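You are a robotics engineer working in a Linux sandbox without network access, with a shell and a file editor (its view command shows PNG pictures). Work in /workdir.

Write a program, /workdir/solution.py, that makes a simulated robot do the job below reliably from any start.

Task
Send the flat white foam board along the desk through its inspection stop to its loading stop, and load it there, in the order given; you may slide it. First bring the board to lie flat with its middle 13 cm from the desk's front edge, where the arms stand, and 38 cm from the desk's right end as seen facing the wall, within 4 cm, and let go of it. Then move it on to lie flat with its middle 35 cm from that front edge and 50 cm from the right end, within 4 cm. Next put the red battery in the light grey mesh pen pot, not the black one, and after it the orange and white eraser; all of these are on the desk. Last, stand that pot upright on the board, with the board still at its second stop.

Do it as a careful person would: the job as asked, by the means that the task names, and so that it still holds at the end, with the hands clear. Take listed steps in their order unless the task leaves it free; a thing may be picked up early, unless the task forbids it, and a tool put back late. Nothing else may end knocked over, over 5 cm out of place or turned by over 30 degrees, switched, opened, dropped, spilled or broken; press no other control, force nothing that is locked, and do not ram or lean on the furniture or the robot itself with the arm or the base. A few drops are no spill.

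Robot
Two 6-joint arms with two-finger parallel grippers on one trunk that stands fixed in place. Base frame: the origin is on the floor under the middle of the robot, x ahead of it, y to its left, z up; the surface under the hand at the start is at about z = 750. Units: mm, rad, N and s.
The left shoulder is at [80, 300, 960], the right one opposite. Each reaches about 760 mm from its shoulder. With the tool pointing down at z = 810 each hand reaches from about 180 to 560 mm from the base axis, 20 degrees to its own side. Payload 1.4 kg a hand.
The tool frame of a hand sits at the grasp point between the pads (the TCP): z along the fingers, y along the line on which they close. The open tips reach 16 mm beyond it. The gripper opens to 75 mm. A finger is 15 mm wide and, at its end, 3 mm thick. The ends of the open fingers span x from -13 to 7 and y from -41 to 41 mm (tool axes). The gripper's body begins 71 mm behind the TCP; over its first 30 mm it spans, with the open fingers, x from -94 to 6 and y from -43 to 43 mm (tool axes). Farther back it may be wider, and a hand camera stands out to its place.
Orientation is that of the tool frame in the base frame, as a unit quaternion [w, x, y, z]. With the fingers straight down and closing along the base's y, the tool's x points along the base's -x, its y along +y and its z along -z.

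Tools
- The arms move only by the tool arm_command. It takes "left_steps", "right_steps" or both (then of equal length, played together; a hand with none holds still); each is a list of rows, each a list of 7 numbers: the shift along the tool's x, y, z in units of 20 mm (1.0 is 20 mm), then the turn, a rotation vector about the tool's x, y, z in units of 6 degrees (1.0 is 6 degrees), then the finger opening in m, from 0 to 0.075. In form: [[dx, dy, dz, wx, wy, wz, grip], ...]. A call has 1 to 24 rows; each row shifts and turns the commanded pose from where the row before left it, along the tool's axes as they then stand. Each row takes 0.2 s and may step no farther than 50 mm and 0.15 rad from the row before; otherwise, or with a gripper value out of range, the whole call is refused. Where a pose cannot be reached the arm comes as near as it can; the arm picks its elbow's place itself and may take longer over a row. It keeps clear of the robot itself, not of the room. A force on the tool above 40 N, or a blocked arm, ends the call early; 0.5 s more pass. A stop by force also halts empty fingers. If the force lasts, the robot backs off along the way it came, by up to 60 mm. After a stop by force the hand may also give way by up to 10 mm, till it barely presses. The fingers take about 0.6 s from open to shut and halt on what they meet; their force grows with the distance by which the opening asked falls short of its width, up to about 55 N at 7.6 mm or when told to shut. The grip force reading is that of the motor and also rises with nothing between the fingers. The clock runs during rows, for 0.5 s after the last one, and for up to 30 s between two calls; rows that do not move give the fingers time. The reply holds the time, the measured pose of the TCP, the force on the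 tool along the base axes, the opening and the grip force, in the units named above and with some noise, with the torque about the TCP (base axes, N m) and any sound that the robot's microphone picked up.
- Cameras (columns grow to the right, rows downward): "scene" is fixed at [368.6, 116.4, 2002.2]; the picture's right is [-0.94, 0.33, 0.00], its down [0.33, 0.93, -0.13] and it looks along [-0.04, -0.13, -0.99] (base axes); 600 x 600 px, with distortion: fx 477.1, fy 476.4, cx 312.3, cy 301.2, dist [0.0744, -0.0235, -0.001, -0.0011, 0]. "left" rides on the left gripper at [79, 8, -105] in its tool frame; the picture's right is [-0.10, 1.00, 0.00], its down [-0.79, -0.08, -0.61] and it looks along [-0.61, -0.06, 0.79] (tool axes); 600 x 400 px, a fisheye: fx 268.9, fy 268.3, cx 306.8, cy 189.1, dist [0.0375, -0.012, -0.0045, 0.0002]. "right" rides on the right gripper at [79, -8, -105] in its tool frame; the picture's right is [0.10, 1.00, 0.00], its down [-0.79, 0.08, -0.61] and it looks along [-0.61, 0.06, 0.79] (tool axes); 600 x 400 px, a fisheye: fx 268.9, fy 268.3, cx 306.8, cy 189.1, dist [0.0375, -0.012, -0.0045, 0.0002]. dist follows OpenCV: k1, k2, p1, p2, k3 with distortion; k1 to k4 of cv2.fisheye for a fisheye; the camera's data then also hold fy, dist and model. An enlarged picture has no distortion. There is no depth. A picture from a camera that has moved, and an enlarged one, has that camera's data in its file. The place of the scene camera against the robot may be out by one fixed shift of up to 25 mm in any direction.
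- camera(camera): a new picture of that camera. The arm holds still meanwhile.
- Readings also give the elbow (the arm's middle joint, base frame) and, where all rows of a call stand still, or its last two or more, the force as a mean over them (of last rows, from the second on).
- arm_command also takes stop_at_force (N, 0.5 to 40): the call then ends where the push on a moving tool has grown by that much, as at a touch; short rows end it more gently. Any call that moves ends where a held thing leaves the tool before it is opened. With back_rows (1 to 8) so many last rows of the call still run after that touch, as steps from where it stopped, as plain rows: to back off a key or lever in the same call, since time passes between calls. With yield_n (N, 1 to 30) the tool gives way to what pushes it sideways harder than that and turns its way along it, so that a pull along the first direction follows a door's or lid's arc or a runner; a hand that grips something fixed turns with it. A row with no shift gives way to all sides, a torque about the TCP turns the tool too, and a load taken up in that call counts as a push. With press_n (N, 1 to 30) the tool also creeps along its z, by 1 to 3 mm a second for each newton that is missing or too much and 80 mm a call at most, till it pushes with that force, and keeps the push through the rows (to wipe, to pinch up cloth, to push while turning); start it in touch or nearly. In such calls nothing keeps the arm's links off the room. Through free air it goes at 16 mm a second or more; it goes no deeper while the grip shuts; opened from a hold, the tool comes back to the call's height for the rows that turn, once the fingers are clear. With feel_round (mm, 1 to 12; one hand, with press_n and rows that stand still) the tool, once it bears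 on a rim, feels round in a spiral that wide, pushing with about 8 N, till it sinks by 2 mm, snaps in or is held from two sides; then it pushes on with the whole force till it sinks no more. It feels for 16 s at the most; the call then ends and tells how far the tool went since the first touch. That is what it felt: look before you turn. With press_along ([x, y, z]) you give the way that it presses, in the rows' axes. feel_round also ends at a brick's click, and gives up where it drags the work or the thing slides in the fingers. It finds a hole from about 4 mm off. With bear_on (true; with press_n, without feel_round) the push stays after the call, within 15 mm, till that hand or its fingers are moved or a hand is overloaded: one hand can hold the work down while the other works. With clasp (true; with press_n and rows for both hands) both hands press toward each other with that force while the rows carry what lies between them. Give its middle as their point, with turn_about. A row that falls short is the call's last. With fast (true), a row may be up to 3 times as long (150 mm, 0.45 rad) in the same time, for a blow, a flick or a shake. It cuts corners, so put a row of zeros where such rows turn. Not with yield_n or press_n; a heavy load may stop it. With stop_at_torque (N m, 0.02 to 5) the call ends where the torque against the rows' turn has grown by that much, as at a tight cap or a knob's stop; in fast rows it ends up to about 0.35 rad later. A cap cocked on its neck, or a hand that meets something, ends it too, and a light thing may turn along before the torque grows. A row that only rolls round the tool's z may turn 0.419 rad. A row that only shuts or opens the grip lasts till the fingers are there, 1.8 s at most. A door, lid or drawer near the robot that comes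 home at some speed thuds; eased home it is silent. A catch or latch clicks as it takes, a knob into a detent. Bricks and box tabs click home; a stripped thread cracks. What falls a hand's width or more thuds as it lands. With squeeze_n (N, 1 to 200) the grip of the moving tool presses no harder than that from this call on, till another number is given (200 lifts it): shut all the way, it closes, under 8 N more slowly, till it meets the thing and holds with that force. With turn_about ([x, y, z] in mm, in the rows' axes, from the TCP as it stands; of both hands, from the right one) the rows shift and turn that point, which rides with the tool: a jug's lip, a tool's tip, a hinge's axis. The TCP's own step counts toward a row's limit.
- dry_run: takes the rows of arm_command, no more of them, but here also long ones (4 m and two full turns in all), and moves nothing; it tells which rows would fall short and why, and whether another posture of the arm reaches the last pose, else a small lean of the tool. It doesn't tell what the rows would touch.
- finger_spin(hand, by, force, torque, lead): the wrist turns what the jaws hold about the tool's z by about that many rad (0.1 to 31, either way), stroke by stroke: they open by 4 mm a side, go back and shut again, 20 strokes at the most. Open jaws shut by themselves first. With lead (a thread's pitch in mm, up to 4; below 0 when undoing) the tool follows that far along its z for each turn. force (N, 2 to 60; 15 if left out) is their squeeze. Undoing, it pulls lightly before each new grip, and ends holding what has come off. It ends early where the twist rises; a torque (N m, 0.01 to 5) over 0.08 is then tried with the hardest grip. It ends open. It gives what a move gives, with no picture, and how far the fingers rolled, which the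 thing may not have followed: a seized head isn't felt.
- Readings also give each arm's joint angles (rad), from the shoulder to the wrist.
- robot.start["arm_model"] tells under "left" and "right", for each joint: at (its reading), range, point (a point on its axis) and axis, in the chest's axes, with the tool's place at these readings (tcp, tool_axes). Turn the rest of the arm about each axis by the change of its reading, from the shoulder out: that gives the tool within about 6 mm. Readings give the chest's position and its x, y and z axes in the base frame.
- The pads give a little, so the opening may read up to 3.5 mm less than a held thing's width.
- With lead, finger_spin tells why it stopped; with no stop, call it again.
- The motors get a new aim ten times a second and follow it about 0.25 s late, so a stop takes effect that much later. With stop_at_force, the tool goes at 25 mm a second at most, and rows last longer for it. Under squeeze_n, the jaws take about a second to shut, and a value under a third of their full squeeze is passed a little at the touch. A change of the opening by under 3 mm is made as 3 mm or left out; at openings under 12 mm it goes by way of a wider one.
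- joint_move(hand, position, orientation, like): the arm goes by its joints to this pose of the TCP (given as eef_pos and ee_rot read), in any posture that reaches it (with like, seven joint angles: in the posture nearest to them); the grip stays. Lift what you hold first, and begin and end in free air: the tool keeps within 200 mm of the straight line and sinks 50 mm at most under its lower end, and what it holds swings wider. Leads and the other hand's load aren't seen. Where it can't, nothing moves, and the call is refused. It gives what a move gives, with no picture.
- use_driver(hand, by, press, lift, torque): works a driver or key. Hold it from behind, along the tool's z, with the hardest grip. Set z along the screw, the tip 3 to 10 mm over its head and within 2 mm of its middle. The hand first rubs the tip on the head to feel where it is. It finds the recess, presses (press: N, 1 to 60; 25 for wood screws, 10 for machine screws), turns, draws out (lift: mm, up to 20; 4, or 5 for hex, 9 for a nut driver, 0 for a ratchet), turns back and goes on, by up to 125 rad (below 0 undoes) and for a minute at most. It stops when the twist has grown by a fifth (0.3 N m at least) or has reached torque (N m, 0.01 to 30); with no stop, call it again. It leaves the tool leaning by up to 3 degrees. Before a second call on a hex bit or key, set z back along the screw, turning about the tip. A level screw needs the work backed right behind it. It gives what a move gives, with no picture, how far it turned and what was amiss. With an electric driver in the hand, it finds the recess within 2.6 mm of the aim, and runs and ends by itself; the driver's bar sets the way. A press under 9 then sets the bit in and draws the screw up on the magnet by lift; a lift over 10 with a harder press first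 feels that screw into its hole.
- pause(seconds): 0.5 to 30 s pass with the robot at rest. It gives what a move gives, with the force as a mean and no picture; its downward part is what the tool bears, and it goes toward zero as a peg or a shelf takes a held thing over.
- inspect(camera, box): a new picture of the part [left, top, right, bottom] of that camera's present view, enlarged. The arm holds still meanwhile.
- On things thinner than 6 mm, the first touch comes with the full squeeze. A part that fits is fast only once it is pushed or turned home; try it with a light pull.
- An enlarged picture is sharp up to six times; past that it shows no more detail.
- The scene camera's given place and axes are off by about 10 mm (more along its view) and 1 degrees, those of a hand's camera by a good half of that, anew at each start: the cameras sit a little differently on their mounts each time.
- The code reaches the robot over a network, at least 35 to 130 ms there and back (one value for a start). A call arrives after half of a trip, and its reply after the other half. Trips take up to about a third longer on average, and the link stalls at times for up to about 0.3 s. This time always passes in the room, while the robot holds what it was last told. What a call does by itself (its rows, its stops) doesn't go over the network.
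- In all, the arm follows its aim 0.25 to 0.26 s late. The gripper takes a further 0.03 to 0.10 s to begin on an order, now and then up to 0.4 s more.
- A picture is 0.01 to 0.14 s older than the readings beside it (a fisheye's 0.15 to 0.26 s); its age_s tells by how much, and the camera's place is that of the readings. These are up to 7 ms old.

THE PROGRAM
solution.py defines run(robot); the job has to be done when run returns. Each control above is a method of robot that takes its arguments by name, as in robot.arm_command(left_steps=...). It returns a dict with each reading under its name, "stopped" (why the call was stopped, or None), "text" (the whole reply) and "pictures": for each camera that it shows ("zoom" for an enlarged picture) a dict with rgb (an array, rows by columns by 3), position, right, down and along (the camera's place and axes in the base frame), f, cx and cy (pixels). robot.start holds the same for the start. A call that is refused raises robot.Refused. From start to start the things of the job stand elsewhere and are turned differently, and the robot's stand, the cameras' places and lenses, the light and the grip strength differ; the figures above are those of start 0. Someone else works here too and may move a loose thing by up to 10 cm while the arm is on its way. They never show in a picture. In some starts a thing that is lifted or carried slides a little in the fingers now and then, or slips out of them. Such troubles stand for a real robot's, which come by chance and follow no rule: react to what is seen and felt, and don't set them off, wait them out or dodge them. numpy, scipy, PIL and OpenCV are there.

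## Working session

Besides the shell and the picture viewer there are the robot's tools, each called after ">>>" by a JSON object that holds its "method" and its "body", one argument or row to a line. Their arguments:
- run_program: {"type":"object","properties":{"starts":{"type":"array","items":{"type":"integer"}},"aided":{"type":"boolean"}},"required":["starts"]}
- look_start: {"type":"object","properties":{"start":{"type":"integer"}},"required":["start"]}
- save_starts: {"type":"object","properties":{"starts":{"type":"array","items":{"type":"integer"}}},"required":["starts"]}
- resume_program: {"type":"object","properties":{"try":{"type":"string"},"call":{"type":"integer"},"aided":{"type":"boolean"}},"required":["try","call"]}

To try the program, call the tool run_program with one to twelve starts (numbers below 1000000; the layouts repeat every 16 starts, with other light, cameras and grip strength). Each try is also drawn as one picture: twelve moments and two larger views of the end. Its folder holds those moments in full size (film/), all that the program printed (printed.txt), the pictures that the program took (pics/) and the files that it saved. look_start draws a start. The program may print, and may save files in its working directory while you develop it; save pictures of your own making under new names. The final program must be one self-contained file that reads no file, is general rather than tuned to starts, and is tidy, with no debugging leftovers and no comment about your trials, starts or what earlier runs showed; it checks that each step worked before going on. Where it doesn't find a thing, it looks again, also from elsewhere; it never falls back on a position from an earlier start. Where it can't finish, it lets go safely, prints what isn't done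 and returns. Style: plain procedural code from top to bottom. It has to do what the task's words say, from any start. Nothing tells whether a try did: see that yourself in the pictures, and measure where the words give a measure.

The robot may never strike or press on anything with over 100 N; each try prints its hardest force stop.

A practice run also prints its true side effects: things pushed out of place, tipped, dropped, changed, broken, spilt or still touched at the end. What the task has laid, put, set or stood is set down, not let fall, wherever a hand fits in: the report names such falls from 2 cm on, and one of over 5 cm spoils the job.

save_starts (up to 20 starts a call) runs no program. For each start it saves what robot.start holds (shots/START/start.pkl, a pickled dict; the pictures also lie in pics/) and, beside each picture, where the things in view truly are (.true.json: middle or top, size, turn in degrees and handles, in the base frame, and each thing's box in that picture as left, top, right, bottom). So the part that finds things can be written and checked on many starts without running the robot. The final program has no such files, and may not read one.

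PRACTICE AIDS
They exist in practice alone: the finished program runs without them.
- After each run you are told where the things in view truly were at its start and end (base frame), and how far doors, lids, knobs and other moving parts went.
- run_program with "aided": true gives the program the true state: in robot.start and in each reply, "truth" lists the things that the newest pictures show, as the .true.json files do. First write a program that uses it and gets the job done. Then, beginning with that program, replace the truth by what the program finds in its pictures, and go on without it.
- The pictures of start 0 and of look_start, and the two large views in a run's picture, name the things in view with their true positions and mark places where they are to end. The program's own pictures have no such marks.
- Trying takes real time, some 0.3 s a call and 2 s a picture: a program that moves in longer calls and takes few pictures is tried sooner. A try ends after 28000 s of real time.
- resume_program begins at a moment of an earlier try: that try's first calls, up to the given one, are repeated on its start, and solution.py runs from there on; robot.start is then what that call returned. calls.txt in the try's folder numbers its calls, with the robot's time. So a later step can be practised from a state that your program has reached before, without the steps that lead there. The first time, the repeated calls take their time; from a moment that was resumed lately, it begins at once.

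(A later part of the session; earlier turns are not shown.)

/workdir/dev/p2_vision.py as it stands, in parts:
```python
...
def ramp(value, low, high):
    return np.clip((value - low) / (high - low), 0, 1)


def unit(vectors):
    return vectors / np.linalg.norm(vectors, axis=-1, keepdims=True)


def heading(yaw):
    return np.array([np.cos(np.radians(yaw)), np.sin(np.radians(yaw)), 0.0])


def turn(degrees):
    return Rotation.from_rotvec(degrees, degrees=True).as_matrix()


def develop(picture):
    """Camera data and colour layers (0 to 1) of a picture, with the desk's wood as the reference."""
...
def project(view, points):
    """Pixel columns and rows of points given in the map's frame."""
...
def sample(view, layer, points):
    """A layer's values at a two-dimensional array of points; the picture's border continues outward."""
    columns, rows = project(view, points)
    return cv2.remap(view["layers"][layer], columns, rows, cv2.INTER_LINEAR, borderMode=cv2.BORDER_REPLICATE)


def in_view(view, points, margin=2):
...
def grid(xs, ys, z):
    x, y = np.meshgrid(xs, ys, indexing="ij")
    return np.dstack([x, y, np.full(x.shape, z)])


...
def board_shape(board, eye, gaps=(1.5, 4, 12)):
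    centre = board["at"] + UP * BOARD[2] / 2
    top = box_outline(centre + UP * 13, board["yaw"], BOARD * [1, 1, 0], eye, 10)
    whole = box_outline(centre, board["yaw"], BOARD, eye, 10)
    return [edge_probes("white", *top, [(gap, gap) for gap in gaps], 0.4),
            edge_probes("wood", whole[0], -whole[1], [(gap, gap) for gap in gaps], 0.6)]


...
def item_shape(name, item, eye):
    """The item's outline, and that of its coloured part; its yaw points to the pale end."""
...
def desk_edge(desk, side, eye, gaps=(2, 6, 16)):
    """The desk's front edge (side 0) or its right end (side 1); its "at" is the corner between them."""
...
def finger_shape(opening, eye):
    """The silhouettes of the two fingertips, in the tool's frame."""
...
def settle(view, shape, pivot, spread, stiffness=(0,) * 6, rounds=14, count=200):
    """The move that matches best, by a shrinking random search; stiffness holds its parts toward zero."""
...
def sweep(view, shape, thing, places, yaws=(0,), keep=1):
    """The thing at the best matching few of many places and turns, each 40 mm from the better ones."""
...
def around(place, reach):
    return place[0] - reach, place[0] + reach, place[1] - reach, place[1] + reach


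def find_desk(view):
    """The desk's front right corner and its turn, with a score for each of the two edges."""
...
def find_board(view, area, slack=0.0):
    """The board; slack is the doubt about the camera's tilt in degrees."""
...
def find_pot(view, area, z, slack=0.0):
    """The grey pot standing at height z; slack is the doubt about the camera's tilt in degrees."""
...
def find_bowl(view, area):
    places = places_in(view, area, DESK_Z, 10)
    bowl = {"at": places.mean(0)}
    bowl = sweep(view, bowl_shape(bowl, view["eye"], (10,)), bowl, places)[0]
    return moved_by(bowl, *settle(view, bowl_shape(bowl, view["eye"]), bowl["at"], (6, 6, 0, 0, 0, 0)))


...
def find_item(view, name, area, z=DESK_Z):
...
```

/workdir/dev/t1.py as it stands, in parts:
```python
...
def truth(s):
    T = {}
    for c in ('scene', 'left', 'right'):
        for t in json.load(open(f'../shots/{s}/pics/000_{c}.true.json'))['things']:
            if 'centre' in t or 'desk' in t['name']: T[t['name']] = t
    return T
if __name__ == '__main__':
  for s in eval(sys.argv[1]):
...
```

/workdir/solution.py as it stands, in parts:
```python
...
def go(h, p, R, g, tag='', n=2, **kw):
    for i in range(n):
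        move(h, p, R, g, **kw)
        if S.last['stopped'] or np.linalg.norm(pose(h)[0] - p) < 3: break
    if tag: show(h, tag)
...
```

```bash
cd /workdir/dev; export OMP_NUM_THREADS=1; python - <<'E'
import pickle, numpy as np
A=[]
for s in range(80):
    d=pickle.load(open(f'../shots/{s}/start.pkl','rb'))
    A.append([*d['chest position'], *np.array(d['chest axes']).ravel()[[0,4,8]], *d['arm_model']['left']['point'][0], *d['arm_model']['right']['point'][0], d['left_eef_pos'][2], d['right_eef_pos'][2]])
A=np.array(A); print(A.min(0), A.max(0))
E
cat > p1_head.py <<'E'
"""Slide the foam board through its two stops, fill the grey pen pot and stand it on the board.

The scene camera maps the desk, and each hand is registered to that map through its own camera.
Lengths are in mm and angles in degrees. A tool pose is [x, y, z, yaw, pitch, roll], where zero
angles point the fingers straight down and a positive pitch swings them away from the robot.
"""
import itertools

import cv2
import numpy as np
from scipy.spatial.transform import Rotation

# The desk and the things on it; a stop is given from the front edge and from the right end.
DESK_Z = 750.0
DESK_THICKNESS = 25.0
WORK_AREA = (500.0, 1180.0)
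STOPS = {"inspection stop": (130.0, 380.0), "loading stop": (350.0, 500.0)}
BOARD = np.array([215.0, 190.0, 28.0])
POT_RADIUS, POT_HEIGHT = 39.0, 98.0
BOWL_RADIUS, BOWL_HEIGHT = 130.0, 125.0
ITEMS = {
    "battery": {"size": np.array([50.0, 14.5, 14.5]), "colour": "red", "coloured": 39.0},
    "eraser": {"size": np.array([62.0, 22.0, 12.0]), "colour": "orange", "coloured": 41.0},
}
LEAST_SCORE = {"board": 0.3, "pot": 0.3, "bowl": 0.25, "battery": 0.3, "eraser": 0.3}

# The arm, and the gripper in its tool frame.
UPPER_ARM, FOREARM, WRIST_LINK = 264.0, 252.2, 74.0
WRIST = np.array([-43.5, 0.0, -166.5])
FINGER_OUTLINE = np.array([[-34, 2.6, -9], [-8, 0.8, 16], [4.3, 1.4, 16], [4.3, 3, 16], [6, 7.2, -13.8], [6, 12.4, -26]])
FINGER_SECTIONS = np.array([[16, -8, 3], [-14, -39, 10], [-34, -60, 17], [-55, -100, 25], [-66, -100, 25]], float)
RIM_POINT = np.array([-10.7, 0.0, -8.0])
WIDE_OPEN = 75.0
TRAVEL_Z = 920.0
UP = np.array([0.0, 0.0, 1.0])
E
cat > p3_motion.py <<'E'


# ---------------------------------------------------------------- arm geometry

def wrap(degrees, period=360):
    return (degrees + period / 2) % period - period / 2


def apart(first, second):
    """The level distance between two places."""
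    return float(np.hypot(first[0] - second[0], first[1] - second[1]))


def bearing(hand, place):
    return np.degrees(np.arctan2(place[1] - hand["base"][1], place[0] - hand["base"][0]))


def tool_axes(pose):
    return Rotation.from_euler("ZYX", [pose[3], -pose[4], pose[5]], degrees=True).as_matrix() * [-1, 1, -1]


def raised(pose, height):
    return pose + [0, 0, height, 0, 0, 0]


def placed(angles, tool_point, place):
    """The pose with these angles that brings a point of the tool to a place."""
    pose = np.r_[place, angles]
    pose[:3] -= tool_axes(pose) @ tool_point
    return pose


def posture(hand, place, axes):
    """The arm's spare reach (mm, or thirds of a degree to a joint's limit) and the axes of its wrist."""
    wrist = place + axes @ WRIST
    azimuth = bearing(hand, wrist)
    tilt = np.arctan2(axes[:, 2] @ heading(azimuth), -axes[2, 2])
    out = apart(wrist, hand["base"]) - 20 - WRIST_LINK * np.sin(tilt)
    high = wrist[2] - hand["base"][2] + WRIST_LINK * np.cos(tilt)
    span = np.hypot(out, high)
    bend = np.arccos(np.clip((span ** 2 - UPPER_ARM ** 2 - FOREARM ** 2) / (2 * UPPER_ARM * FOREARM), -1, 1))
    shoulder = np.arctan2(out, high) - np.arctan2(FOREARM * np.sin(bend), UPPER_ARM + FOREARM * np.cos(bend))
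    frame = tool_axes([0, 0, 0, azimuth, np.degrees(tilt), 0])
    roll = np.arctan2(axes[:, 1] @ frame[:, 0], axes[:, 0] @ frame[:, 0])
    limits = (1.536 - abs(np.pi - 0.24 - tilt - shoulder - bend), 2.06 - abs(roll), 2.6 - bend, shoulder + 0.6)
    return min(UPPER_ARM + FOREARM - span, 3 * np.degrees(min(limits))), frame


def as_read(hand, pose):
    """The place and axes that the arm reads when its tool truly has this pose in the map."""
    place, axes = pose[:3] - hand["bias"], tool_axes(pose)
    return place, turn(-posture(hand, place, axes)[1] @ hand["lean"]) @ axes


def spare(hand, *poses):
    return min(posture(hand, *as_read(hand, pose))[0] for pose in poses)


def eased(hand, pose):
    """The pose, pitched outward no more than the arm needs to reach it."""
    options = [pose + [0, 0, 0, 0, extra, 0] for extra in range(0, 61, 2) if extra == 0 or pose[4] + extra < 55]
    return next((option for option in options if spare(hand, option) > 6), options[-1])


def gripper_points(opening):
    """Points all over the gripper in its tool frame: the fingers, then the body, the camera and the wrist."""
    fingers = []
    for z in np.linspace(16, -66, 12):
        back, thick = (np.interp(-z, -FINGER_SECTIONS[:, 0], FINGER_SECTIONS[:, n]) for n in (1, 2))
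        fingers += [(x, side * (opening / 2 + thick), z) for x in np.linspace(back, 6, 5) for side in (-1, 1)]
    body = list(itertools.product(np.linspace(-92, 6, 5), (-45, -22, 0, 22, 45), (-66, -82)))
    body += list(itertools.product((20, 50, 79, 100), (-22, 0, 22), (-105, -135)))
    for radius, z in ((30, -100), (70, -136)):
        body += [radius * heading(angle) + [-44, 0, z] for angle in range(0, 360, 30)]
    return np.array(fingers), np.array(body, float)


def gap_to(name, thing, points):
    """The distance of each point from a thing, negative inside it."""
    local = points - thing["at"]
    if name in ("pot", "bowl"):
        radius, height = (POT_RADIUS, POT_HEIGHT) if name == "pot" else (BOWL_RADIUS, BOWL_HEIGHT)
        aside = np.hypot(local[:, 0], local[:, 1]) - radius
    else:
        size = BOARD if name == "board" else thing["size"]
        aside, height = (np.abs(local @ turn(UP * thing["yaw"])) - size / 2)[:, :2].max(1), size[2]
    return np.maximum(aside, local[:, 2] - height)


def clearance(job, pose, gripper, touched):
    """The least gap between the gripper and the desk or any thing; the fingers may touch the named things."""
    fingers, body = (points @ tool_axes(pose).T + pose[:3] for points in gripper)
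    gaps = [body[:, 2].min() - DESK_Z]
    for name, thing in job["map"].items():
        gaps.append(gap_to(name, thing, body if name in touched else np.vstack([fingers, body])).min())
    return min(gaps)


def resting(angles, tool_point, place, gripper):
    """The pose with a tool point over a place and the lowest fingertip at that place's height."""
    pose = placed(angles, tool_point, place)
    pose[2] = place[2] - (gripper[0] @ tool_axes(pose)[2]).min()
    return pose


# ---------------------------------------------------------------- moving

def reading(job, hand):
    """The tool's place and axes as the arm reads them."""
    reply, name = job["reply"], hand["name"]
    return np.array(reply[name + "_eef_pos"], float), Rotation.from_quat(np.roll(reply[name + "_ee_rot"], -1)).as_matrix()


def leaning(job, hand):
    """The turn from the tool's axes as read to its true ones."""
    return turn(posture(hand, *reading(job, hand))[1] @ hand["lean"])


def pose_of(job, hand):
    place, axes = reading(job, hand)
    angles = Rotation.from_matrix(leaning(job, hand) @ axes * [-1, 1, -1]).as_euler("ZYX", degrees=True)
    return np.r_[place + hand["bias"], angles * [1, -1, 1]]


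def opening_of(job, hand):
    return job["reply"][hand["name"] + "_opening"]


def command(job, hand, steps, **options):
    """Play steps (a shift and a rotation vector in the tool's axes) with the hand's grip; False if stopped."""
    rows = [[*map(float, step[:3] / 20), *map(float, step[3:] / 6), float(hand["grip"]) / 1000] for step in steps]
    hand["parked"] = False
    for first in range(0, len(rows), 24):
        job["reply"] = job["robot"].arm_command(**{hand["name"] + "_steps": rows[first:first + 24]}, **options)
        log_move(job, hand, len(rows), options)  #DBG
        if job["reply"]["stopped"]:
            return False
    return True


def set_grip(job, hand, opening):
    hand["grip"] = opening
    command(job, hand, np.zeros((1, 6)))
    return opening_of(job, hand)


def shift(job, hand, vector, step=15, **options):
    """Shift the tool from where it is commanded, without a turn."""
    count = int(np.linalg.norm(vector) / step) + 1
    return command(job, hand, [np.r_[vector @ reading(job, hand)[1] / count, 0, 0, 0]] * count, **options)


def follow(job, hand, poses, step=30):
    """Move in straight lines from where the tool is read through some poses."""
    place, axes = reading(job, hand)
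    steps = []
    for pose in poses:
        goal, goal_axes = as_read(hand, pose)
        spin = Rotation.from_matrix(axes.T @ goal_axes).as_rotvec(degrees=True)
        count = int(max(np.linalg.norm(goal - place) / step, np.linalg.norm(spin) / 7.5)) + 1
        steps += [np.r_[(goal - place) @ axes @ turn(spin * n / count), spin] / count for n in range(count)]
        place, axes = goal, goal_axes
    return command(job, hand, steps)


def trim(job, hand, pose, within=3.0):
    """Take out what the soft joints left of a move in free air."""
    for _ in range(3):
        error = pose - pose_of(job, hand)
        if np.linalg.norm(error[:3]) < within and np.abs(wrap(error[3:])).max() < 2 * within:
            break
        if not follow(job, hand, [pose]):
            return False
    return np.linalg.norm((pose - pose_of(job, hand))[:3]) < 5 * within


def arc(hand, start, goal, step):
    """Poses from start to goal that swing round the arm's base, as its joints do."""
    ends = []
    for pose in (start, goal):
        azimuth = bearing(hand, pose)
        ends.append(np.r_[azimuth, apart(pose, hand["base"]), pose[2], wrap(pose[3] - azimuth), pose[4:]])
    change = np.abs(ends[1] - ends[0])
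    length = np.hypot(np.radians(change[0]) * max(ends[0][1], ends[1][1]), np.hypot(change[1], change[2]))
    count = int(max(length / step, np.hypot(change[0] + change[3], np.hypot(*change[4:])) / 7)) + 1
    return [np.r_[(hand["base"] + radius * heading(azimuth))[:2], z, azimuth + twist, pitch, roll]
            for azimuth, radius, z, twist, pitch, roll in np.linspace(*ends, count + 1)]


def travel(job, hand, goal, step=40, within=5.0):
    """Rise over everything on the desk, swing across and come straight down to the goal."""
    start, goal = pose_of(job, hand), eased(hand, goal)
    ends = [raised(pose, max(TRAVEL_Z - pose[2], 0)) for pose in (start, goal)]
    path = [eased(hand, pose) for pose in arc(hand, *ends, step - 1)]
    if start[2] < TRAVEL_Z - 50:
        path.insert(0, raised(start, (TRAVEL_Z - start[2]) / 2))
    if not follow(job, hand, path, step):
        return False
    if goal[2] < TRAVEL_Z - 10 and not (trim(job, hand, path[-1], 6) and follow(job, hand, [goal], 25)):
        return False
    return trim(job, hand, goal, within)


def park(job, but=None):
    """Swing the hands out to the sides, clear of the desk and of the scene camera's view."""
    for hand in job["hands"]:
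        if hand is not but and not hand["parked"]:
            azimuth = 80 * np.sign(hand["base"][1])
            travel(job, hand, np.r_[(hand["base"] + 300 * heading(azimuth))[:2], 950, azimuth, 10, 0], within=20)
            hand["parked"] = True


def pressing(job, hand, force):
    return {"press_n": force, "press_along": [float(value) for value in -reading(job, hand)[1][2]]}


def touch_down(job, hand, z):
    """Sink until the tool bears lightly on what is under it; gives its height over the expected z."""
    for _ in range(4):
        before = pose_of(job, hand)[2]
        if not command(job, hand, np.zeros((6, 6)), **pressing(job, hand, 3)):
            break
        if not z - 25 < pose_of(job, hand)[2] < before - 2:
            break
    return pose_of(job, hand)[2] - z


# ---------------------------------------------------------------- looking

def scene_view(job, place=None, reach=200):
    """The scene camera's view, or its enlargement about a place."""
    view = develop(job["robot"].camera(camera="scene")["pictures"]["scene"]) if place is None else job["scene"]
    if place is not None:
        height, width = view["layers"]["wood"].shape
        half = min(int(view["f"] * reach / np.linalg.norm(view["eye"] - place)), width // 2, height // 2)
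        column, row = (int(np.clip(value, half, size - half)) for value, size in zip(project(view, place), (width, height)))
        box = [column - half, row - half, column + half, row + half]
        view = develop(job["robot"].inspect(camera="scene", box=box)["pictures"]["zoom"])
    view["eye"] += job["scene_shift"]
    return view


def mounted(job, hand, view):
    """A hand camera's view with its given place corrected for the mount, the lean and the bias."""
    (place, axes), lean = reading(job, hand), leaning(job, hand)
    eye = place + hand["bias"] + lean @ (view["eye"] - place + axes @ hand["mount"])
    return {**view, "eye": eye, "axes": view["axes"] @ lean.T}


def hand_view(job, hand):
    return mounted(job, hand, develop(job["robot"].camera(camera=hand["name"])["pictures"][hand["name"]]))


def on_desk(job, place):
    """A place given from the desk's front edge and right end, in the map's frame."""
    return job["desk"]["at"] + turn(UP * job["desk"]["yaw"]) @ [*place, 0]


def work_area(job):
    (x, y, _), (depth, length) = job["desk"]["at"], WORK_AREA
    return x - 20, x + depth, y - 20, y + length


def find(job, view, name, area, slack=0.0):
    """A thing within an area of a view, or None."""
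    if name == "board":
        fits = [find_board(view, area, slack)]
    elif name == "bowl":
        fits = [find_bowl(view, area)]
    elif name == "pot":
        fits = [find_pot(view, area, DESK_Z + height, slack) for height in (0, BOARD[2])]
        fits = [fit for fit in fits if fit and abs(floor_at(job, fit["at"]) - fit["at"][2]) < 1]
    else:
        fits = [find_item(view, name, area)]
    log_find(job, name, fits)  #DBG
    return max((fit for fit in fits if fit and fit["score"] > LEAST_SCORE[name]), key=lambda fit: fit["score"], default=None)


def floor_at(job, place):
    """The height of what a thing at this place stands on."""
    board = job["map"].get("board")
    return DESK_Z + (BOARD[2] if board and gap_to("board", board, np.array([[*place[:2], 0]]))[0] < 0 else 0)


def lookout(hand, place, distance):
    """A pose from which the hand's camera has a place in the middle of its clear view."""
    poses = [placed((bearing(hand, place), pitch, 0), UP * distance, place) for pitch in range(-10, 46, 5)]
    poses = [raised(pose, max(TRAVEL_Z - pose[2], 0)) for pose in poses]
    return next((pose for pose in poses if spare(hand, pose) > 10), poses[-1])


def nearest_hand(job, place):
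    return min(job["hands"], key=lambda hand: apart(hand["base"], place))


def locate(job, name):
    """Find a thing anew and put it in the map: with the scene camera, else with the hands from several places."""
    park(job)
    known = job["map"].get(name)
    thing = known and find(job, scene_view(job, known["at"]), name, around(known["at"], 150))
    if not thing:
        thing = find(job, scene_view(job), name, work_area(job))
        thing = thing and find(job, scene_view(job, thing["at"]), name, around(thing["at"], 50))
    places = [on_desk(job, place) for place in itertools.product((110, 320), (200, 480, 760, 1040))]
    if known:
        places = [known["at"]] + sorted(places, key=lambda place: apart(place, known["at"]))
    for place in places:
        if thing:
            break
        hand = nearest_hand(job, place)
        park(job, but=hand)
        hand["grip"] = 0
        if travel(job, hand, lookout(hand, place, 200)):
            thing = find(job, hand_view(job, hand), name, around(place, 220), 1.5)
    if thing:
        job["map"][name] = thing
    return thing


def map_desk(job):
    """Find the desk and the things on it in the scene picture, at the scale that the board's size gives."""
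    for _ in range(3):
        park(job)
        job["scene"] = scene_view(job)
        job["desk"] = find_desk(job["scene"])
        if min(job["desk"]["edges"]) > 0.25:
            break
    else:
        return False
    board = find(job, job["scene"], "board", work_area(job))
    view = board and scene_view(job, board["at"], 190)
    board = board and find(job, view, "board", around(board["at"], 40))
    if board:
        places = board["at"] + np.arange(-50, 51)[:, None] * unit(view["eye"] - board["at"])
        job["scene_shift"] = board["at"] - sweep(view, board_shape(board, view["eye"], (0.5, 1, 2)), board, places)[0]["at"]
        job["scene"]["eye"] += job["scene_shift"]
        job["desk"] = find_desk(job["scene"])
        job["map"]["board"] = board
    for name in ("bowl", "pot", *ITEMS):
        thing = find(job, job["scene"], name, work_area(job))
        if thing:
            job["map"][name] = thing
    log_map(job)  #DBG
    return True


def map_shape(job, eye):
    """All that the map holds, as one shape."""
    shape = desk_edge(job["desk"], 0, eye) + desk_edge(job["desk"], 1, eye)
    for name, thing in job["map"].items():
        if name in ITEMS:
            shape += [(layer, points, weights / 3) for layer, points, weights in item_shape(name, thing, eye)]
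        else:
            shape += {"board": board_shape, "pot": pot_shape, "bowl": bowl_shape}[name](thing, eye)
    return shape


def register(job, hand, name):
    """Measure the hand camera's mount against the fingertips, then the hand's bias and lean against the map."""
    landmark = job["map"][name]["at"]
    park(job, but=hand)
    hand["grip"] = WIDE_OPEN
    travel(job, hand, lookout(hand, landmark, 220))
    given = develop(job["robot"].camera(camera=hand["name"])["pictures"][hand["name"]])
    place, axes = reading(job, hand)
    view = {**given, "eye": (given["eye"] - place) @ axes, "axes": given["axes"] @ axes}
    shape = finger_shape(WIDE_OPEN, view["eye"])
    tips = sweep(view, shape, {"at": np.zeros(3)}, grid(*[np.arange(-21, 22, 1.5)] * 2, 0).reshape(-1, 3))[0]["at"]
    move, score = settle(view, [(layer, points + tips, weights) for layer, points, weights in shape], tips, (3, 3, 5, 0, 0, 0))
    if score > 0.45:
        hand["mount"] = -tips - move[:3]
    log("mount", hand["name"], hand["mount"], score)  #DBG
    seen = find(job, mounted(job, hand, given), name, around(landmark, 130), 4)
    if not seen:
        return False
    hand["bias"] += landmark - seen["at"]
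    for spread in (4, 1.5):
        view, pose = mounted(job, hand, given), pose_of(job, hand)
        move, score = settle(view, map_shape(job, view["eye"]), landmark, (spread, spread, 2 * spread, *[0.8 * spread] * 3),
                             (0, 0, 0.05, 0.25, 0.25, 0.25), rounds=20, count=500)
        hand["bias"] += landmark + (pose[:3] - landmark - move[:3]) @ turn(move[3:]) - pose[:3]
        hand["lean"] -= move[3:] @ posture(hand, place, axes)[1]
        log("register", hand["name"], "bias", hand["bias"], "lean", hand["lean"], score)  #DBG
    log_register(job, hand, given)  #DBG
    return True


def confirm(job, hand, name, reach):
    """Look at a thing from the hand. A small offset corrects the hand's bias; a large one corrects the map."""
    known, view = job["map"][name], hand_view(job, hand)
    seen = find(job, view, name, around(known["at"], 45), 1.5) or find(job, view, name, around(known["at"], 170), 1.5)
    if not seen:
        locate(job, name)
        return False
    offset = seen["rim"] - known["at"] - UP * POT_HEIGHT if name == "pot" else seen["at"] - known["at"]
    turned = name in ITEMS and (abs(wrap(seen["yaw"] - known["yaw"], 180)) > 10 or (seen["size"] != known["size"]).any())
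    log("confirm", name, "offset", offset, "turned", turned)  #DBG
    if np.linalg.norm(offset[:2]) > reach or turned:
        job["map"][name] = seen
        return False
    hand["bias"] -= offset
    return True
E
cat > p4_steps.py <<'E'


# ---------------------------------------------------------------- planning
# A plan holds a hand, its opening, the pose to work at, and the poses on the way there from which it looks.

def cheapest(plans):
    return min(plans, key=lambda plan: plan["cost"], default=None)


def lack(value, wanted):
    return max(wanted - value, 0)


def backed_off(pose, distance):
    return np.r_[pose[:3] - distance * tool_axes(pose)[:, 2], pose[3:]]


def plan_drag(job, goal):
    """Where to press the shut fingers on the board so that they can take it to the goal."""
    board, gripper, plans = job["map"]["board"], gripper_points(0), []
    way = goal - board["at"]
    offsets = [np.zeros(3)] + [size * heading(angle) for size in (25, 50, 75) for angle in range(0, 360, 30)]
    for hand, offset, pitch in itertools.product(job["hands"], offsets, (15, 25, 32, 39)):
        spot = board["at"] + offset + UP * BOARD[2]
        inset = ((spot - job["desk"]["at"]) @ turn(UP * job["desk"]["yaw"]))[:2].min()
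        yaw = bearing(hand, max(spot, spot + way, key=lambda place: apart(place, hand["base"])))
        pose = resting((yaw, pitch, 0), UP * 16, spot, gripper)
        end = pose + [*way, 0, 0, 0]
        reach = spare(hand, pose, end, raised(pose, 60), raised(end, 60))
        if inset < 50 or reach < 8:
            continue
        room = min(clearance(job, pose + share * (end - pose), gripper, ("board",)) for share in (0, 0.5, 1))
        if room > 12:
            cost = np.linalg.norm(offset) / 2 + abs(pitch - 25) + lack(reach, 40) + lack(room, 25) + lack(inset, 80)
            plans.append({"hand": hand, "opening": 0, "pose": pose, "way": way, "cost": cost,
                          "looks": [lookout(hand, board["at"], 190), raised(pose, 25)]})
    return cheapest(plans)


def plan_grasp(job, name):
    """How to take an item across its length, nose down so that it hangs slanted over the pot."""
    item, plans = job["map"][name], []
    hands = [hand for hand in job["hands"] if apart(hand["base"], job["map"]["pot"]["at"]) < 630]
    for hand, extra in itertools.product(hands, (30, 18)):
        opening = item["size"][1] + extra
        gripper = gripper_points(opening)
        for flip, skew, pitch, roll in itertools.product((0, 180), (0, -12, 12, -24, 24), range(-25, 46, 10), (0, -9, 9)):
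            cost = abs(skew) / 2 + abs(pitch + 15) / 3 + abs(roll) + (30 - extra) / 2 + apart(hand["base"], item["at"]) / 100
            if plans and cost > cheapest(plans)["cost"]:
                continue
            pose = resting((item["yaw"] + flip + skew, pitch, roll), np.array([-2, 0, 10]), item["at"], gripper)
            reach = spare(hand, pose, raised(pose, 75))
            room = clearance(job, pose, gripper, (name,)) if reach > 5 else -1
            if room > 0:
                plans.append({"hand": hand, "opening": opening, "pose": pose, "room": room, "reach": reach,
                              "cost": cost + lack(reach, 25) / 2 + lack(room, 22) ** 2 / 10,
                              "looks": [raised(pose, 75), raised(pose, 28)]})
    return cheapest(plans)


def plan_drop(job, hand, middle, length):
    """How to dip a held item into the pot; its middle and its lengthwise direction are in the tool's frame."""
    pot, gripper, plans = job["map"]["pot"], gripper_points(25), []
    rim = pot["at"] + UP * POT_HEIGHT
    for twist, pitch in itertools.product((0, -30, 30, -60, 60), (0, 8, 16, 22, 28, 34, 40)):
        pose = placed((bearing(hand, rim) + twist, pitch, 0), middle, rim)
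        pose[2] = placed(pose[3:], RIM_POINT, rim)[2]
        far = backed_off(raised(pose, 10), 100)
        reach, room = spare(hand, pose, raised(pose, 65), far), clearance(job, pose, gripper, ("pot", *ITEMS))
        if reach > 5 and room > 8:
            slant = np.degrees(np.arcsin(abs(tool_axes(pose)[2] @ length)))
            cost = abs(twist) / 6 + abs(pitch - 22) / 2 + lack(slant, 45) + lack(reach, 25) + 2 * lack(room, 22)
            plans.append({"hand": hand, "opening": 0, "pose": pose, "cost": cost, "looks": [far, raised(pose, 60)]})
    return cheapest(plans)


def rim_pinches(job, hand, place, pitch, side, gripper):
    """The best pose, with its cost, that has the fingers astride one side of the rim of a pot at this place."""
    options = []
    for twist in range(-75, 76, 15):
        yaw = bearing(hand, place) + twist
        pose = placed((yaw, pitch, 0), RIM_POINT, place + UP * POT_HEIGHT + side * (POT_RADIUS - 2) * heading(yaw + 90))
        reach = spare(hand, pose, raised(pose, 55))
        room = clearance(job, pose, gripper, ("pot", *ITEMS)) if reach > 8 else -1
        if room > 8:
            options.append({"pose": pose, "cost": abs(twist) / 6 + lack(reach, 35) + 2 * lack(room, 22)})
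    return cheapest(options)


def plan_carry(job, goal):
    """How to pinch the pot's rim so that the same grip can stand it at the goal, or a little short of it."""
    pot, opening, plans = job["map"]["pot"], 46, []
    gripper = gripper_points(opening)
    for hand, pitch, side in itertools.product(job["hands"], (10, 22, 30, 36, 42), (-1, 1)):
        take = rim_pinches(job, hand, pot["at"], pitch, side, gripper)
        for short in (0, 15, 30) if take else ():
            place = goal - short * heading(bearing(hand, goal))
            put = rim_pinches(job, hand, place, pitch, side, gripper)
            if put:
                far = np.r_[backed_off(placed(take["pose"][3:], UP * 0, pot["at"] + UP * 80), 115)]
                plans.append({"hand": hand, "opening": opening, "pose": take["pose"], "put": put["pose"], "place": place,
                              "cost": take["cost"] + put["cost"] + abs(pitch - 22) / 2 + short,
                              "looks": [far, raised(take["pose"], 48)]})
    return cheapest(plans)


# ---------------------------------------------------------------- steps

def close_in(job, name, planner):
    """Bring a hand just over a thing, checking on the way that it is still there; gives the plan that held."""
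    for _ in range(6):
        plan = planner()
        log_plan(name, plan)  #DBG
        if plan is None:
            return None
        hand, (far, near) = plan["hand"], plan["looks"]
        park(job, but=hand)
        hand["grip"] = plan["opening"]
        if not travel(job, hand, far):
            return None
        if not confirm(job, hand, name, 25):
            continue
        if not (follow(job, hand, [raised(near, 12), near], 25) and trim(job, hand, near, 4)):
            return None
        if name == "board" or confirm(job, hand, name, 15):
            return plan if trim(job, hand, near) else None
    return None


def drag_board(job, goal):
    """Press the fingertips on the board, slide it to the goal and let go."""
    plan = close_in(job, "board", lambda: plan_drag(job, goal))
    if plan is None:
        return
    hand = plan["hand"]
    height = touch_down(job, hand, plan["pose"][2])
    log("board touch", height)  #DBG
    if abs(height) < 16:
        hand["bias"][2] -= height
        end = pose_of(job, hand)[:3] + plan["way"]
        for _ in range(2):
            rest = (end - pose_of(job, hand)[:3]) * [1, 1, 0]
            if np.linalg.norm(rest) < 5 or not shift(job, hand, rest, **pressing(job, hand, 5)):
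                break
        job["map"]["board"] = {**job["map"]["board"], "at": goal}
    shift(job, hand, UP * 60)


def send_board(job, stop, within=15):
    """Slide the board until it is seen at a stop."""
    goal = on_desk(job, STOPS[stop])
    for attempt in range(6):
        board = locate(job, "board")
        if not board:
            return False
        log("board off", stop, apart(board["at"], goal))  #DBG
        if apart(board["at"], goal) < (within if attempt < 3 else 28):
            return True
        if attempt < 5:
            drag_board(job, goal)
    return False


def take_item(job, name):
    """Grasp an item; gives the hand, and the item's middle and lengthwise direction in the tool's frame."""
    plan = close_in(job, name, lambda: plan_grasp(job, name))
    if plan is None:
        return None
    hand, item = plan["hand"], job["map"][name]
    height = touch_down(job, hand, plan["pose"][2])
    width = set_grip(job, hand, 0)
    pose = pose_of(job, hand)
    log("item touch", height, "width", width, "xy", (pose - plan["pose"])[:2])  #DBG
    if abs(width - item["size"][1]) < 5:
        axes, pose[2] = tool_axes(pose), plan["pose"][2]
        middle = (item["at"] + UP * item["size"][2] / 2 - pose[:3]) @ axes * [1, 0, 1]
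        if shift(job, hand, UP * 40, 10) and opening_of(job, hand) > width - 3:
            return hand, middle, unit(heading(item["yaw"]) @ axes * [1, 0, 1])
    set_grip(job, hand, plan["opening"])
    shift(job, hand, UP * 40)
    return None


def holds(job, hand):
    return hand["grip"] == 0 and opening_of(job, hand) > 3


def put_back(job, hand, pose):
    """Set down what the hand holds where it was taken."""
    if travel(job, hand, raised(pose, 20), 25):
        touch_down(job, hand, pose[2])
    set_grip(job, hand, min(opening_of(job, hand) + 18, WIDE_OPEN))
    shift(job, hand, UP * 50)


def seen_in_pot(job, view, name):
    """Whether the item's colour shows on the pot's floor."""
    floor = job["map"]["pot"]["at"] + grid(*[np.arange(-32, 33, 1.0)] * 2, 14)
    inside = (np.linalg.norm((floor - floor[32, 32])[..., :2], axis=2) < 32) & in_view(view, floor)
    log("in pot", name, [round(float(sample(view, c, floor)[inside].sum())) for c in ("red", "orange")])  #DBG
    return sample(view, ITEMS[name]["colour"], floor)[inside].sum() > 80


def drop_item(job, name, hand, middle, length):
    """Dip the held item into the pot and let go; True if it is then seen there."""
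    for attempt in range(3):
        plan = close_in(job, "pot", lambda: plan_drop(job, hand, middle, length) if holds(job, hand) else None)
        if plan is None or not holds(job, hand):
            return False
        for _ in range(3):
            depth = pose_of(job, hand)[2] - plan["pose"][2]
            if depth > 8:
                shift(job, hand, -UP * depth, 10, stop_at_force=6)
        log("dip", pose_of(job, hand) - plan["pose"])  #DBG
        if pose_of(job, hand)[2] - plan["pose"][2] < 25 or attempt == 2:
            set_grip(job, hand, opening_of(job, hand) + 9)
            shift(job, hand, UP * 65)
            pot = job["map"]["pot"]["at"]
            hand["grip"] = 0
            return travel(job, hand, lookout(hand, pot, 200)) and seen_in_pot(job, hand_view(job, hand), name)
        shift(job, hand, UP * 40)
    return False


def fill_pot(job, name):
    """Put an item in the pot."""
    for attempt in range(6):
        if not locate(job, "pot"):
            return False
        if attempt and seen_in_pot(job, scene_view(job, job["map"]["pot"]["at"], 130), name):
            break
        if not locate(job, name):
            return False
        if apart(job["map"][name]["at"], job["map"]["pot"]["at"]) < POT_RADIUS:
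            break
        held = take_item(job, name)
        if held:
            origin = raised(pose_of(job, held[0]), -40)
            if drop_item(job, name, *held):
                break
            if holds(job, held[0]):
                put_back(job, held[0], origin)
    else:
        return False
    del job["map"][name]
    return True


def carry_pot(job, goal):
    """Pinch the pot's rim, carry it low to the goal and set it down."""
    plan = close_in(job, "pot", lambda: plan_carry(job, goal))
    if plan is None:
        return False
    hand, pot = plan["hand"], job["map"]["pot"]["at"]
    for _ in range(3):
        depth = pose_of(job, hand)[2] - plan["pose"][2]
        if depth > 6:
            shift(job, hand, -UP * depth, 10, stop_at_force=6)
    log("pinch", pose_of(job, hand) - plan["pose"])  #DBG
    if pose_of(job, hand)[2] - plan["pose"][2] < 14 and 3 < set_grip(job, hand, 0) < 25:
        start = pose_of(job, hand)
        put = raised(plan["put"], start[2] - plan["pose"][2])
        over = (start[:3] - pot) @ tool_axes(start)
        path = arc(hand, start, put, 11)
        for pose in path:
            foot = np.r_[(pose[:3] - tool_axes(pose) @ over)[:2], 0]
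            gap = gap_to("board", job["map"]["board"], foot[None])[0] - POT_RADIUS
            pose[2] = start[2] - pot[2] + DESK_Z + 16 + BOARD[2] * ramp(-gap, -60, -25)
        if follow(job, hand, path[:1], 12) and trim(job, hand, path[0], 5) and follow(job, hand, path, 12):
            trim(job, hand, path[-1], 6)
        if holds(job, hand):
            log("pot touch", touch_down(job, hand, put[2]))  #DBG
            touch_down(job, hand, put[2])  #REL
            job["map"]["pot"] = {"at": plan["place"]}
    set_grip(job, hand, plan["opening"])
    shift(job, hand, UP * 60)
    return True


def load_board(job):
    """Stand the pot on the board at the loading stop."""
    for attempt in range(6):
        if not (send_board(job, "loading stop", 25) and locate(job, "pot")):
            return False
        board, pot = job["map"]["board"], job["map"]["pot"]
        if gap_to("board", board, pot["at"][None] * [1, 1, 0])[0] < -POT_RADIUS:
            return True
        if attempt < 5:
            carry_pot(job, board["at"] + UP * BOARD[2])
    return False


def prepare(job):
    """Map the desk and register each hand to the map."""
    if not map_desk(job):
        return False
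    for name in ("board", "pot"):
        if name not in job["map"] and not locate(job, name):
            return False
    for hand, name in zip(job["hands"], ("pot", "board")):
        for _ in range(3):
            if register(job, hand, name):
                break
            locate(job, name)
        else:
            return False
    return True


def run(robot):
    start = robot.start
    hands = [{"name": name, "base": np.array(start["chest position"]) + [*start["arm_model"][name]["point"][0][:2], 0],
              "bias": np.zeros(3), "lean": np.zeros(3), "mount": np.zeros(3), "grip": WIDE_OPEN, "parked": False}
             for name in ("left", "right")]
    job = {"robot": robot, "reply": start, "hands": hands, "map": {}, "scene_shift": np.zeros(3)}
    log_start(job)  #DBG
    steps = [("find the desk, the board and the pot", prepare, ())]
    steps += [(f"bring the board to its {stop}", send_board, (stop,)) for stop in STOPS]
    steps += [(f"put the {name} in the pot", fill_pot, (name,)) for name in ITEMS]
    steps += [("stand the pot on the board", load_board, ())]
    while steps and steps[0][1](job, *steps[0][2]):
        log("DONE", steps[0][0])  #DBG
        steps.pop(0)
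    park(job)
    print("Not done: " + "; ".join(step[0] for step in steps) if steps else "All done.")
    log_end(job)  #DBG
E
cat > dbg.py <<'E'


# ---------------------------------------------------------------- debugging (development build only)
import pickle
np.set_printoptions(precision=1, suppress=True, linewidth=220)
LOG = {"file": None, "job": None, "n": 0, "truth": {}, "notes": []}
TRUE_NAMES = {"board": "foam lid", "pot": "pen pot", "bowl": "water bowl", "battery": "aa battery", "eraser": "eraser"}


def log(*args):
    t = LOG["job"]["reply"]["t"] if LOG["job"] else 0
    text = f"{t:6.1f} " + " ".join(f"{a:.2f}" if isinstance(a, (float, np.floating)) else str(a) for a in args)
    if LOG["file"]:
        LOG["file"].write(text + "\n"); LOG["file"].flush()
    elif LOG.get("echo"):
        print(text)


class Spy:
    def __init__(self, robot):
        self.robot = robot
    def __getattr__(self, key):
        f = getattr(self.robot, key)
        if not callable(f) or key == "Refused":
            return f
        def g(**kw):
            r = f(**kw); LOG["n"] += 1
            for t in r.get("truth", []):
                if "centre" in t or "desk" in t["name"]:
                    LOG["truth"][t["name"]] = t
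            if key in ("camera", "inspect"):
                log("PIC", LOG["n"], kw)
                j = LOG["job"]
                pickle.dump({"pic": list(r["pictures"].values())[0], "truth": r.get("truth"), "kw": kw,
                             "job": {k: ({a: b for a, b in v.items() if a not in ("pictures", "text")} if k == "reply" else v) for k, v in j.items() if k not in ("robot", "scene")}},
                            open(f"v{LOG['n']:03d}.pkl", "wb"))
            return r
        return g


def log_start(job):
    LOG.update(file=open("log.txt", "w"), job=job, n=0, truth={}, notes=[])
    for t in job["robot"].start.get("truth", []):
        if "centre" in t or "desk" in t["name"]:
            LOG["truth"][t["name"]] = t
    job["robot"] = Spy(job["robot"])


def log_move(job, hand, n, options):
    r, h = job["reply"], hand["name"]
    log("  mv", LOG["n"], h[0], n, pose_of(job, hand), "F", np.array(r[h + "_wrist_force"]), "o", r[h + "_opening"], list(options)[:1] or "", r["stopped"] or "")


def true_error(job, name, at):
    T = LOG["truth"]
    if TRUE_NAMES[name] not in T or "desk front strip" not in T or "desk" not in job:
        return ""
    corner = np.array(T["desk front strip"]["top"]) - [135, 600, 0]
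    t = T[TRUE_NAMES[name]]
    return f"err {((at - job['desk']['at']) @ turn(UP * job['desk']['yaw']) - (np.array(t['centre']) - corner))[:2]} true {t['centre']} y{t['yaw']} t{t['tilt']}"


def log_find(job, name, fits):
    for f in fits or [None]:
        log(" find", name, *((f["at"], f.get("yaw", 0.0), "score", f["score"], f.get("rim", ""), f.get("tilt", ""), true_error(job, name, f["at"])) if f else (None,)))


def log_map(job):
    log("desk", job["desk"]["at"], job["desk"]["yaw"], np.array(job["desk"]["edges"]) * 100, "shift", job["scene_shift"], LOG["truth"].get("desk front strip", {}).get("top"))


def log_register(job, hand, given):
    pass


def log_plan(name, plan):
    log("plan", name, plan and {k: (v["name"] if k == "hand" else np.round(v, 1)) for k, v in plan.items() if k != "looks"})


def log_end(job):
    print("t", job["reply"]["t"], "calls", LOG["n"])
E
cat > build.sh <<'E'
#!/bin/sh
cd /workdir/dev
if [ "$1" = final ]; then
  cat p1_head.py p2_vision.py p3_motion.py p4_steps.py | grep -v '#DBG' | sed 's/  #REL$//' > ../solution.py
else
  cat p1_head.py p2_vision.py p3_motion.py p4_steps.py dbg.py | grep -v '#REL$' > ../solution.py
fi
python -c "import ast;ast.parse(open('/workdir/solution.py').read())"
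E
chmod +x build.sh; head -c 200 p2_vision.py | cat -A | head -5; ./build.sh
```

```text
[-2.000e-01 -3.000e-01  9.598e+02  1.000e+00  1.000e+00  1.000e+00
  6.000e+01  3.000e+02 -4.090e+01  6.000e+01 -3.000e+02 -4.090e+01
  8.845e+02  8.823e+02] [ 2.000e-01  2.000e-01  9.602e+02  1.000e+00  1.000e+00  1.000e+00
  6.000e+01  3.000e+02 -4.090e+01  6.000e+01 -3.000e+02 -4.090e+01
  8.904e+02  8.868e+02]
$
$
# ---------------------------------------------------------------- pictures$
$
def ramp(value, low, high):$
```

```bash
cd /workdir/dev; export OMP_NUM_THREADS=1; cat > t3.py <<'E'
import sys, json, time
exec(open('../solution.py').read())
np.set_printoptions(precision=0, suppress=True)
def truth(s):
    T = {}
    for c in ('scene', 'left', 'right'):
        for t in json.load(open(f'../shots/{s}/pics/000_{c}.true.json'))['things']:
            if 'centre' in t or 'desk' in t['name']: T[t['name']] = t
    return T
def make(s):
    T={}
    for k in range(s%16,80,16): T={**truth(k),**T}
    hands=[{"name":n,"base":np.array([60.,y,960]),"bias":np.zeros(3),"lean":np.zeros(3)} for n,y in (('left',300),('right',-300))]
    m={n:{'at':np.r_[T[t]['centre'][:2],750.],'yaw':T[t]['yaw']} for n,t in TRUE_NAMES.items()}
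    for n in ITEMS: m[n]['size']=ITEMS[n]['size']
    return {'hands':hands,'map':m,'desk':{'at':np.array(T['desk front strip']['top'])-[135,600,0],'yaw':0.}}
def sh(p): return 'NONE' if p is None else f"{p['hand']['name'][0]}{p['pose'][3:]}c{p['cost']:.0f}" + (f"o{p['opening']:.0f}r{p['room']:.0f}s{p['reach']:.0f}" if 'room' in p else '')+(f">{p['put'][3:]}" if 'put' in p else '')
if __name__=='__main__':
  for s in range(16):
    job=make(s); out=[]; t0=time.time()
    for st in STOPS:
        g=on_desk(job,STOPS[st]); out.append(sh(plan_drag(job,g))); job['map']['board']['at']=g
    for n in ITEMS:
        p=plan_grasp(job,n); out.append(sh(p))
        if p:
            it=job['map'][n]; ax=tool_axes(p['pose']); q=plan_drop(job,p['hand'],(it['at']+UP*6-p['pose'][:3])@ax*[1,0,1],unit(heading(it['yaw'])@ax*[1,0,1])); out.append(sh(q))
        del job['map'][n]
    p=plan_carry(job,g+UP*28); out.append(sh(p)+(f" short{apart(p['place'],g):.0f}" if p else ''))
    print(s,' '.join(out).replace('.','').replace('  ',' '),'%.1f'%(time.time()-t0))
E
python t3.py
```

```text
0 r[-15 25  0]c0 r[19 25 0]c2 l[ 75 -15  0]c4o44r31s101 l[-41 28  0]c5 l[ 17 -15  0]c2o52r52s92 l[-41 28  0]c5 r[46 30 0]c4>[19 30 0] short0 0.6
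1 r[-29 25  0]c0 r[17 39 0]c14 l[ 6 -15  0]c4o44r25s45 l[-38 28  0]c5 l[ 80 -15  0]c3o52r47s67 l[-38 28  0]c5 r[49 42 0]c10>[17 42 0] short0 0.6
2 r[16 25 0]c0 r[27 39 0]c26 l[38 35 0]c21o44r25s142 l[-22  0  0]c21 l[-33 -15  0]c4o52r46s64 l[-22 28  0]c5 r[53 42 0]c35>[11 42 0] short0 0.6
3 r[ 6 25 0]c0 r[22 39 0]c15 l[ 30 -15  0]c3o44r56s72 l[-23 28  0]c5 l[ 12 -15  0]c3o52r23s77 l[-23 28  0]c5 r[52 42 0]c16>[37 42 0] short0 0.6
4 r[-16 25  0]c0 r[22 39 0]c15 l[ 76 -15  0]c3o44r56s105 l[-18 28  0]c5 l[ 99 -25 -9]c70o40r3s82 l[-18 22  0]c2 r[62 42 0]c31>[37 42 0] short0 0.6
5 r[17 25 0]c0 r[22 39 0]c15 l[ 60 -15  0]c3o44r56s76 l[-15 28  0]c5 l[358 25  0]c17o52r24s91 l[-15  8  0]c35 NONE 0.5
6 r[19 25 0]c0 r[23 32 0]c7 l[40 -5 0]c8o44r57s24 l[-31 34  0]c12 l[-18 -15  0]c10o52r17s96 l[-31 28  0]c5 r[58 36 0]c7>[23 36 0] short0 0.6
7 r[-10 25  0]c0 r[27 39 0]c26 l[137 -15  0]c5o44r50s33 l[-17 28  0]c5 l[ 7 -15  0]c3o52r47s81 l[-17 28  0]c5 l[-17 42  0]c59>[-45 42  0] short30 0.5
8 r[17 25 0]c0 r[22 39 0]c15 l[102 -15  0]c8o44r47s19 l[-18 28  0]c5 l[349 15  0]c14o52r20s121 l[-18 40  0]c29 r[59 42 0]c40>[37 42 0] short0 0.5
9 r[-20 25  0]c0 r[19 25 0]c2 l[-79 -15  0]c2o44r24s86 l[-21 28  0]c5 l[110 -25  0]c6o52r39s25 l[-21 22  0]c0 r[53 36 0]c7>[19 36 0] short0 0.6
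10 r[-3 25 0]c0 r[22 39 0]c15 l[ 24 -15  0]c3o44r40s75 l[-16 28  0]c5 l[-98 -15  0]c4o52r47s74 l[-16 28  0]c5 NONE 0.5
11 r[27 25 0]c7 r[28 39 0]c14 l[15 35 0]c21o44r29s96 l[-32  0  0]c21 l[264 -25  0]c21o40r14s76 l[-32 22  0]c0 r[60 42 0]c10>[28 42 0] short0 0.7
12 r[27 25 0]c0 r[28 39 0]c14 l[342 -15  0]c2o44r23s99 l[-17 28  0]c5 l[-46 -5  0]c7o52r20s113 l[-17 40  0]c9 r[65 42 0]c13>[28 42 0] short0 0.6
13 r[-3 25 0]c0 r[27 39 0]c26 l[ 94 -15 -9]c14o44r21s80 l[-3 28 0]c5 l[348 -15  0]c3o52r21s67 l[-3 28 0]c5 l[-3 42 0]c59>[-45 42  0] short30 0.5
14 r[ 9 25 0]c0 r[17 39 0]c14 l[-20 45 -9]c36o44r17s114 l[-23 16  0]c19 r[-42 -15  0]c7o52r21s22 r[42 40 0]c9 r[42 42 0]c10>[17 42 0] short0 0.6
15 r[-17 25  0]c0 r[19 25 0]c2 l[293 -15  0]c7o44r18s21 l[-39 28  0]c5 l[ 4 -15  0]c2o52r52s97 l[-39 28  0]c5 r[45 30 0]c4>[19 30 0] short0 0.6
```

```bash
cd /workdir/dev; export OMP_NUM_THREADS=1; python - <<'E'
s=open('p4_steps.py').read()
s=s.replace("(10, 22, 30, 36, 42), (-1, 1))","(10, 22, 30, 36, 42, 48), (-1, 1))")
s=s.replace("(15, 25, 32, 39))","(15, 25, 32, 38, 43))")
s=s.replace("""            carry_pot(job, board["at"] + UP * BOARD[2])
""","""            middle = board["at"] + UP * BOARD[2]
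            carry_pot(job, middle if plan_carry(job, middle) else on_desk(job, RELAY))
""")
open('p4_steps.py','w').write(s)
s=open('p1_head.py').read()
s=s.replace('BOARD = np','RELAY = (130.0, 600.0)\nBOARD = np')
open('p1_head.py','w').write(s)
E
./build.sh; python t3.py | cut -c1-40,130-
```

```text
0 r[-15 25  0]c0 r[19 25 0]c2 l[ 75 -15 0 0] short0 0.7
1 r[-29 25  0]c0 r[17 38 0]c13 l[ 6 -15 2 0] short0 0.7
2 r[16 25 0]c0 r[26 43 0]c23 l[38 35 0]c 0] short0 0.8
3 r[ 6 25 0]c0 r[22 43 0]c19 l[ 30 -15   0] short0 0.7
4 r[-16 25  0]c0 r[22 43 0]c19 l[ 76 -15 48 0] short0 0.8
5 r[17 25 0]c0 r[22 43 0]c19 l[ 60 -15  8 0] short0 0.7
6 r[19 25 0]c0 r[23 32 0]c7 l[40 -5 0]c8 short0 0.8
7 r[-10 25  0]c0 r[26 43 0]c23 l[137 -158 0] short0 0.7
8 r[17 25 0]c0 r[22 43 0]c19 l[102 -15  48 0] short0 0.7
9 r[-20 25  0]c0 r[19 25 0]c2 l[-79 -15  0] short0 0.8
10 r[-3 25 0]c0 r[22 43 0]c19 l[ 24 -15 8 0] short0 0.7
11 r[27 25 0]c7 r[28 38 0]c13 l[15 35 0]2 0] short0 1.0
12 r[27 25 0]c0 r[28 38 0]c13 l[342 -15 2 48  0] short0 0.8
13 r[-3 25 0]c0 r[26 43 0]c23 l[ 94 -15  0] short0 0.7
14 r[ 9 25 0]c0 r[17 38 0]c13 l[-20 45 -2 0] short0 0.8
15 r[-17 25  0]c0 r[19 25 0]c2 l[293 -15 0] short0 0.8
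```

>>> {"method": "run_program", "body": {
  "starts": [0],
  "aided": true
}}

```text
start 0: the program ran to its end; ended at 238 s after 149 calls; force stops 0; side effects: none; picture: runs/011_start0/film.png
truly, at the start (base frame, mm): foam lid middle [368.0, -383.0, 764.0], turned -20.0 degrees; desk front strip top [365.0, -25.0, 750.0], turned -90.0 degrees; wide desk top top [670.0, -70.0, 750.0], turned -90.0 degrees; aa battery middle [422.0, 242.0, 757.0], turned 75.0 degrees; pen pot top [374.0, 30.0, 754.0], turned -116.0 degrees; eraser middle [298.0, 252.0, 756.0], turned -163.0 degrees; pen pot middle [374.0, 30.0, 799.0], turned -116.0 degrees; water bowl middle [660.0, 240.0, 812.0], turned -90.0 degrees; sponge middle [600.0, -480.0, 766.0]; upholstery brush middle [667.0, -455.0, 770.0], turned -90.0 degrees; white dry wipe middle [640.0, 564.0, 752.0], its own corners [[535.0, 639.0, 751.0], [537.0, 639.0, 752.0], [736.0, 649.0, 751.0], [732.0, 650.0, 751.0]], 52% lying open
truly, at the end (base frame, mm): foam lid middle [582.0, -132.0, 764.0], turned -20.0 degrees; desk front strip top [365.0, -25.0, 750.0], turned -90.0 degrees; wide desk top top [670.0, -70.0, 750.0], turned -90.0 degrees; aa battery middle [597.0, -123.0, 789.0], turned 121.0 degrees; pen pot top [582.0, -132.0, 782.0], turned -145.0 degrees; eraser middle [575.0, -135.0, 788.0], turned 115.0 degrees; pen pot middle [582.0, -132.0, 827.0], turned -145.0 degrees
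truly, parts that move: peg leg turns from 0 (shut) to 11 (open) degrees: -0 at the start, -0 to -0 on the way, -0 at the end; peg leg turns from 0 (shut) to 11 (open) degrees: -0 at the start, -0 to -0 on the way, -0 at the end; peg leg turns from 0 (shut) to 11 (open) degrees: -0 at the start, -0 to -0 on the way, -0 at the end; peg leg turns from 0 (shut) to 11 (open) degrees: -0 at the start, -0 to -0 on the way, -0 at the end; peg leg turns from 0 (shut) to 11 (open) degrees: -0 at the start, -0 to -0 on the way, -0 at the end
All done.
t 237.2 calls 149
```

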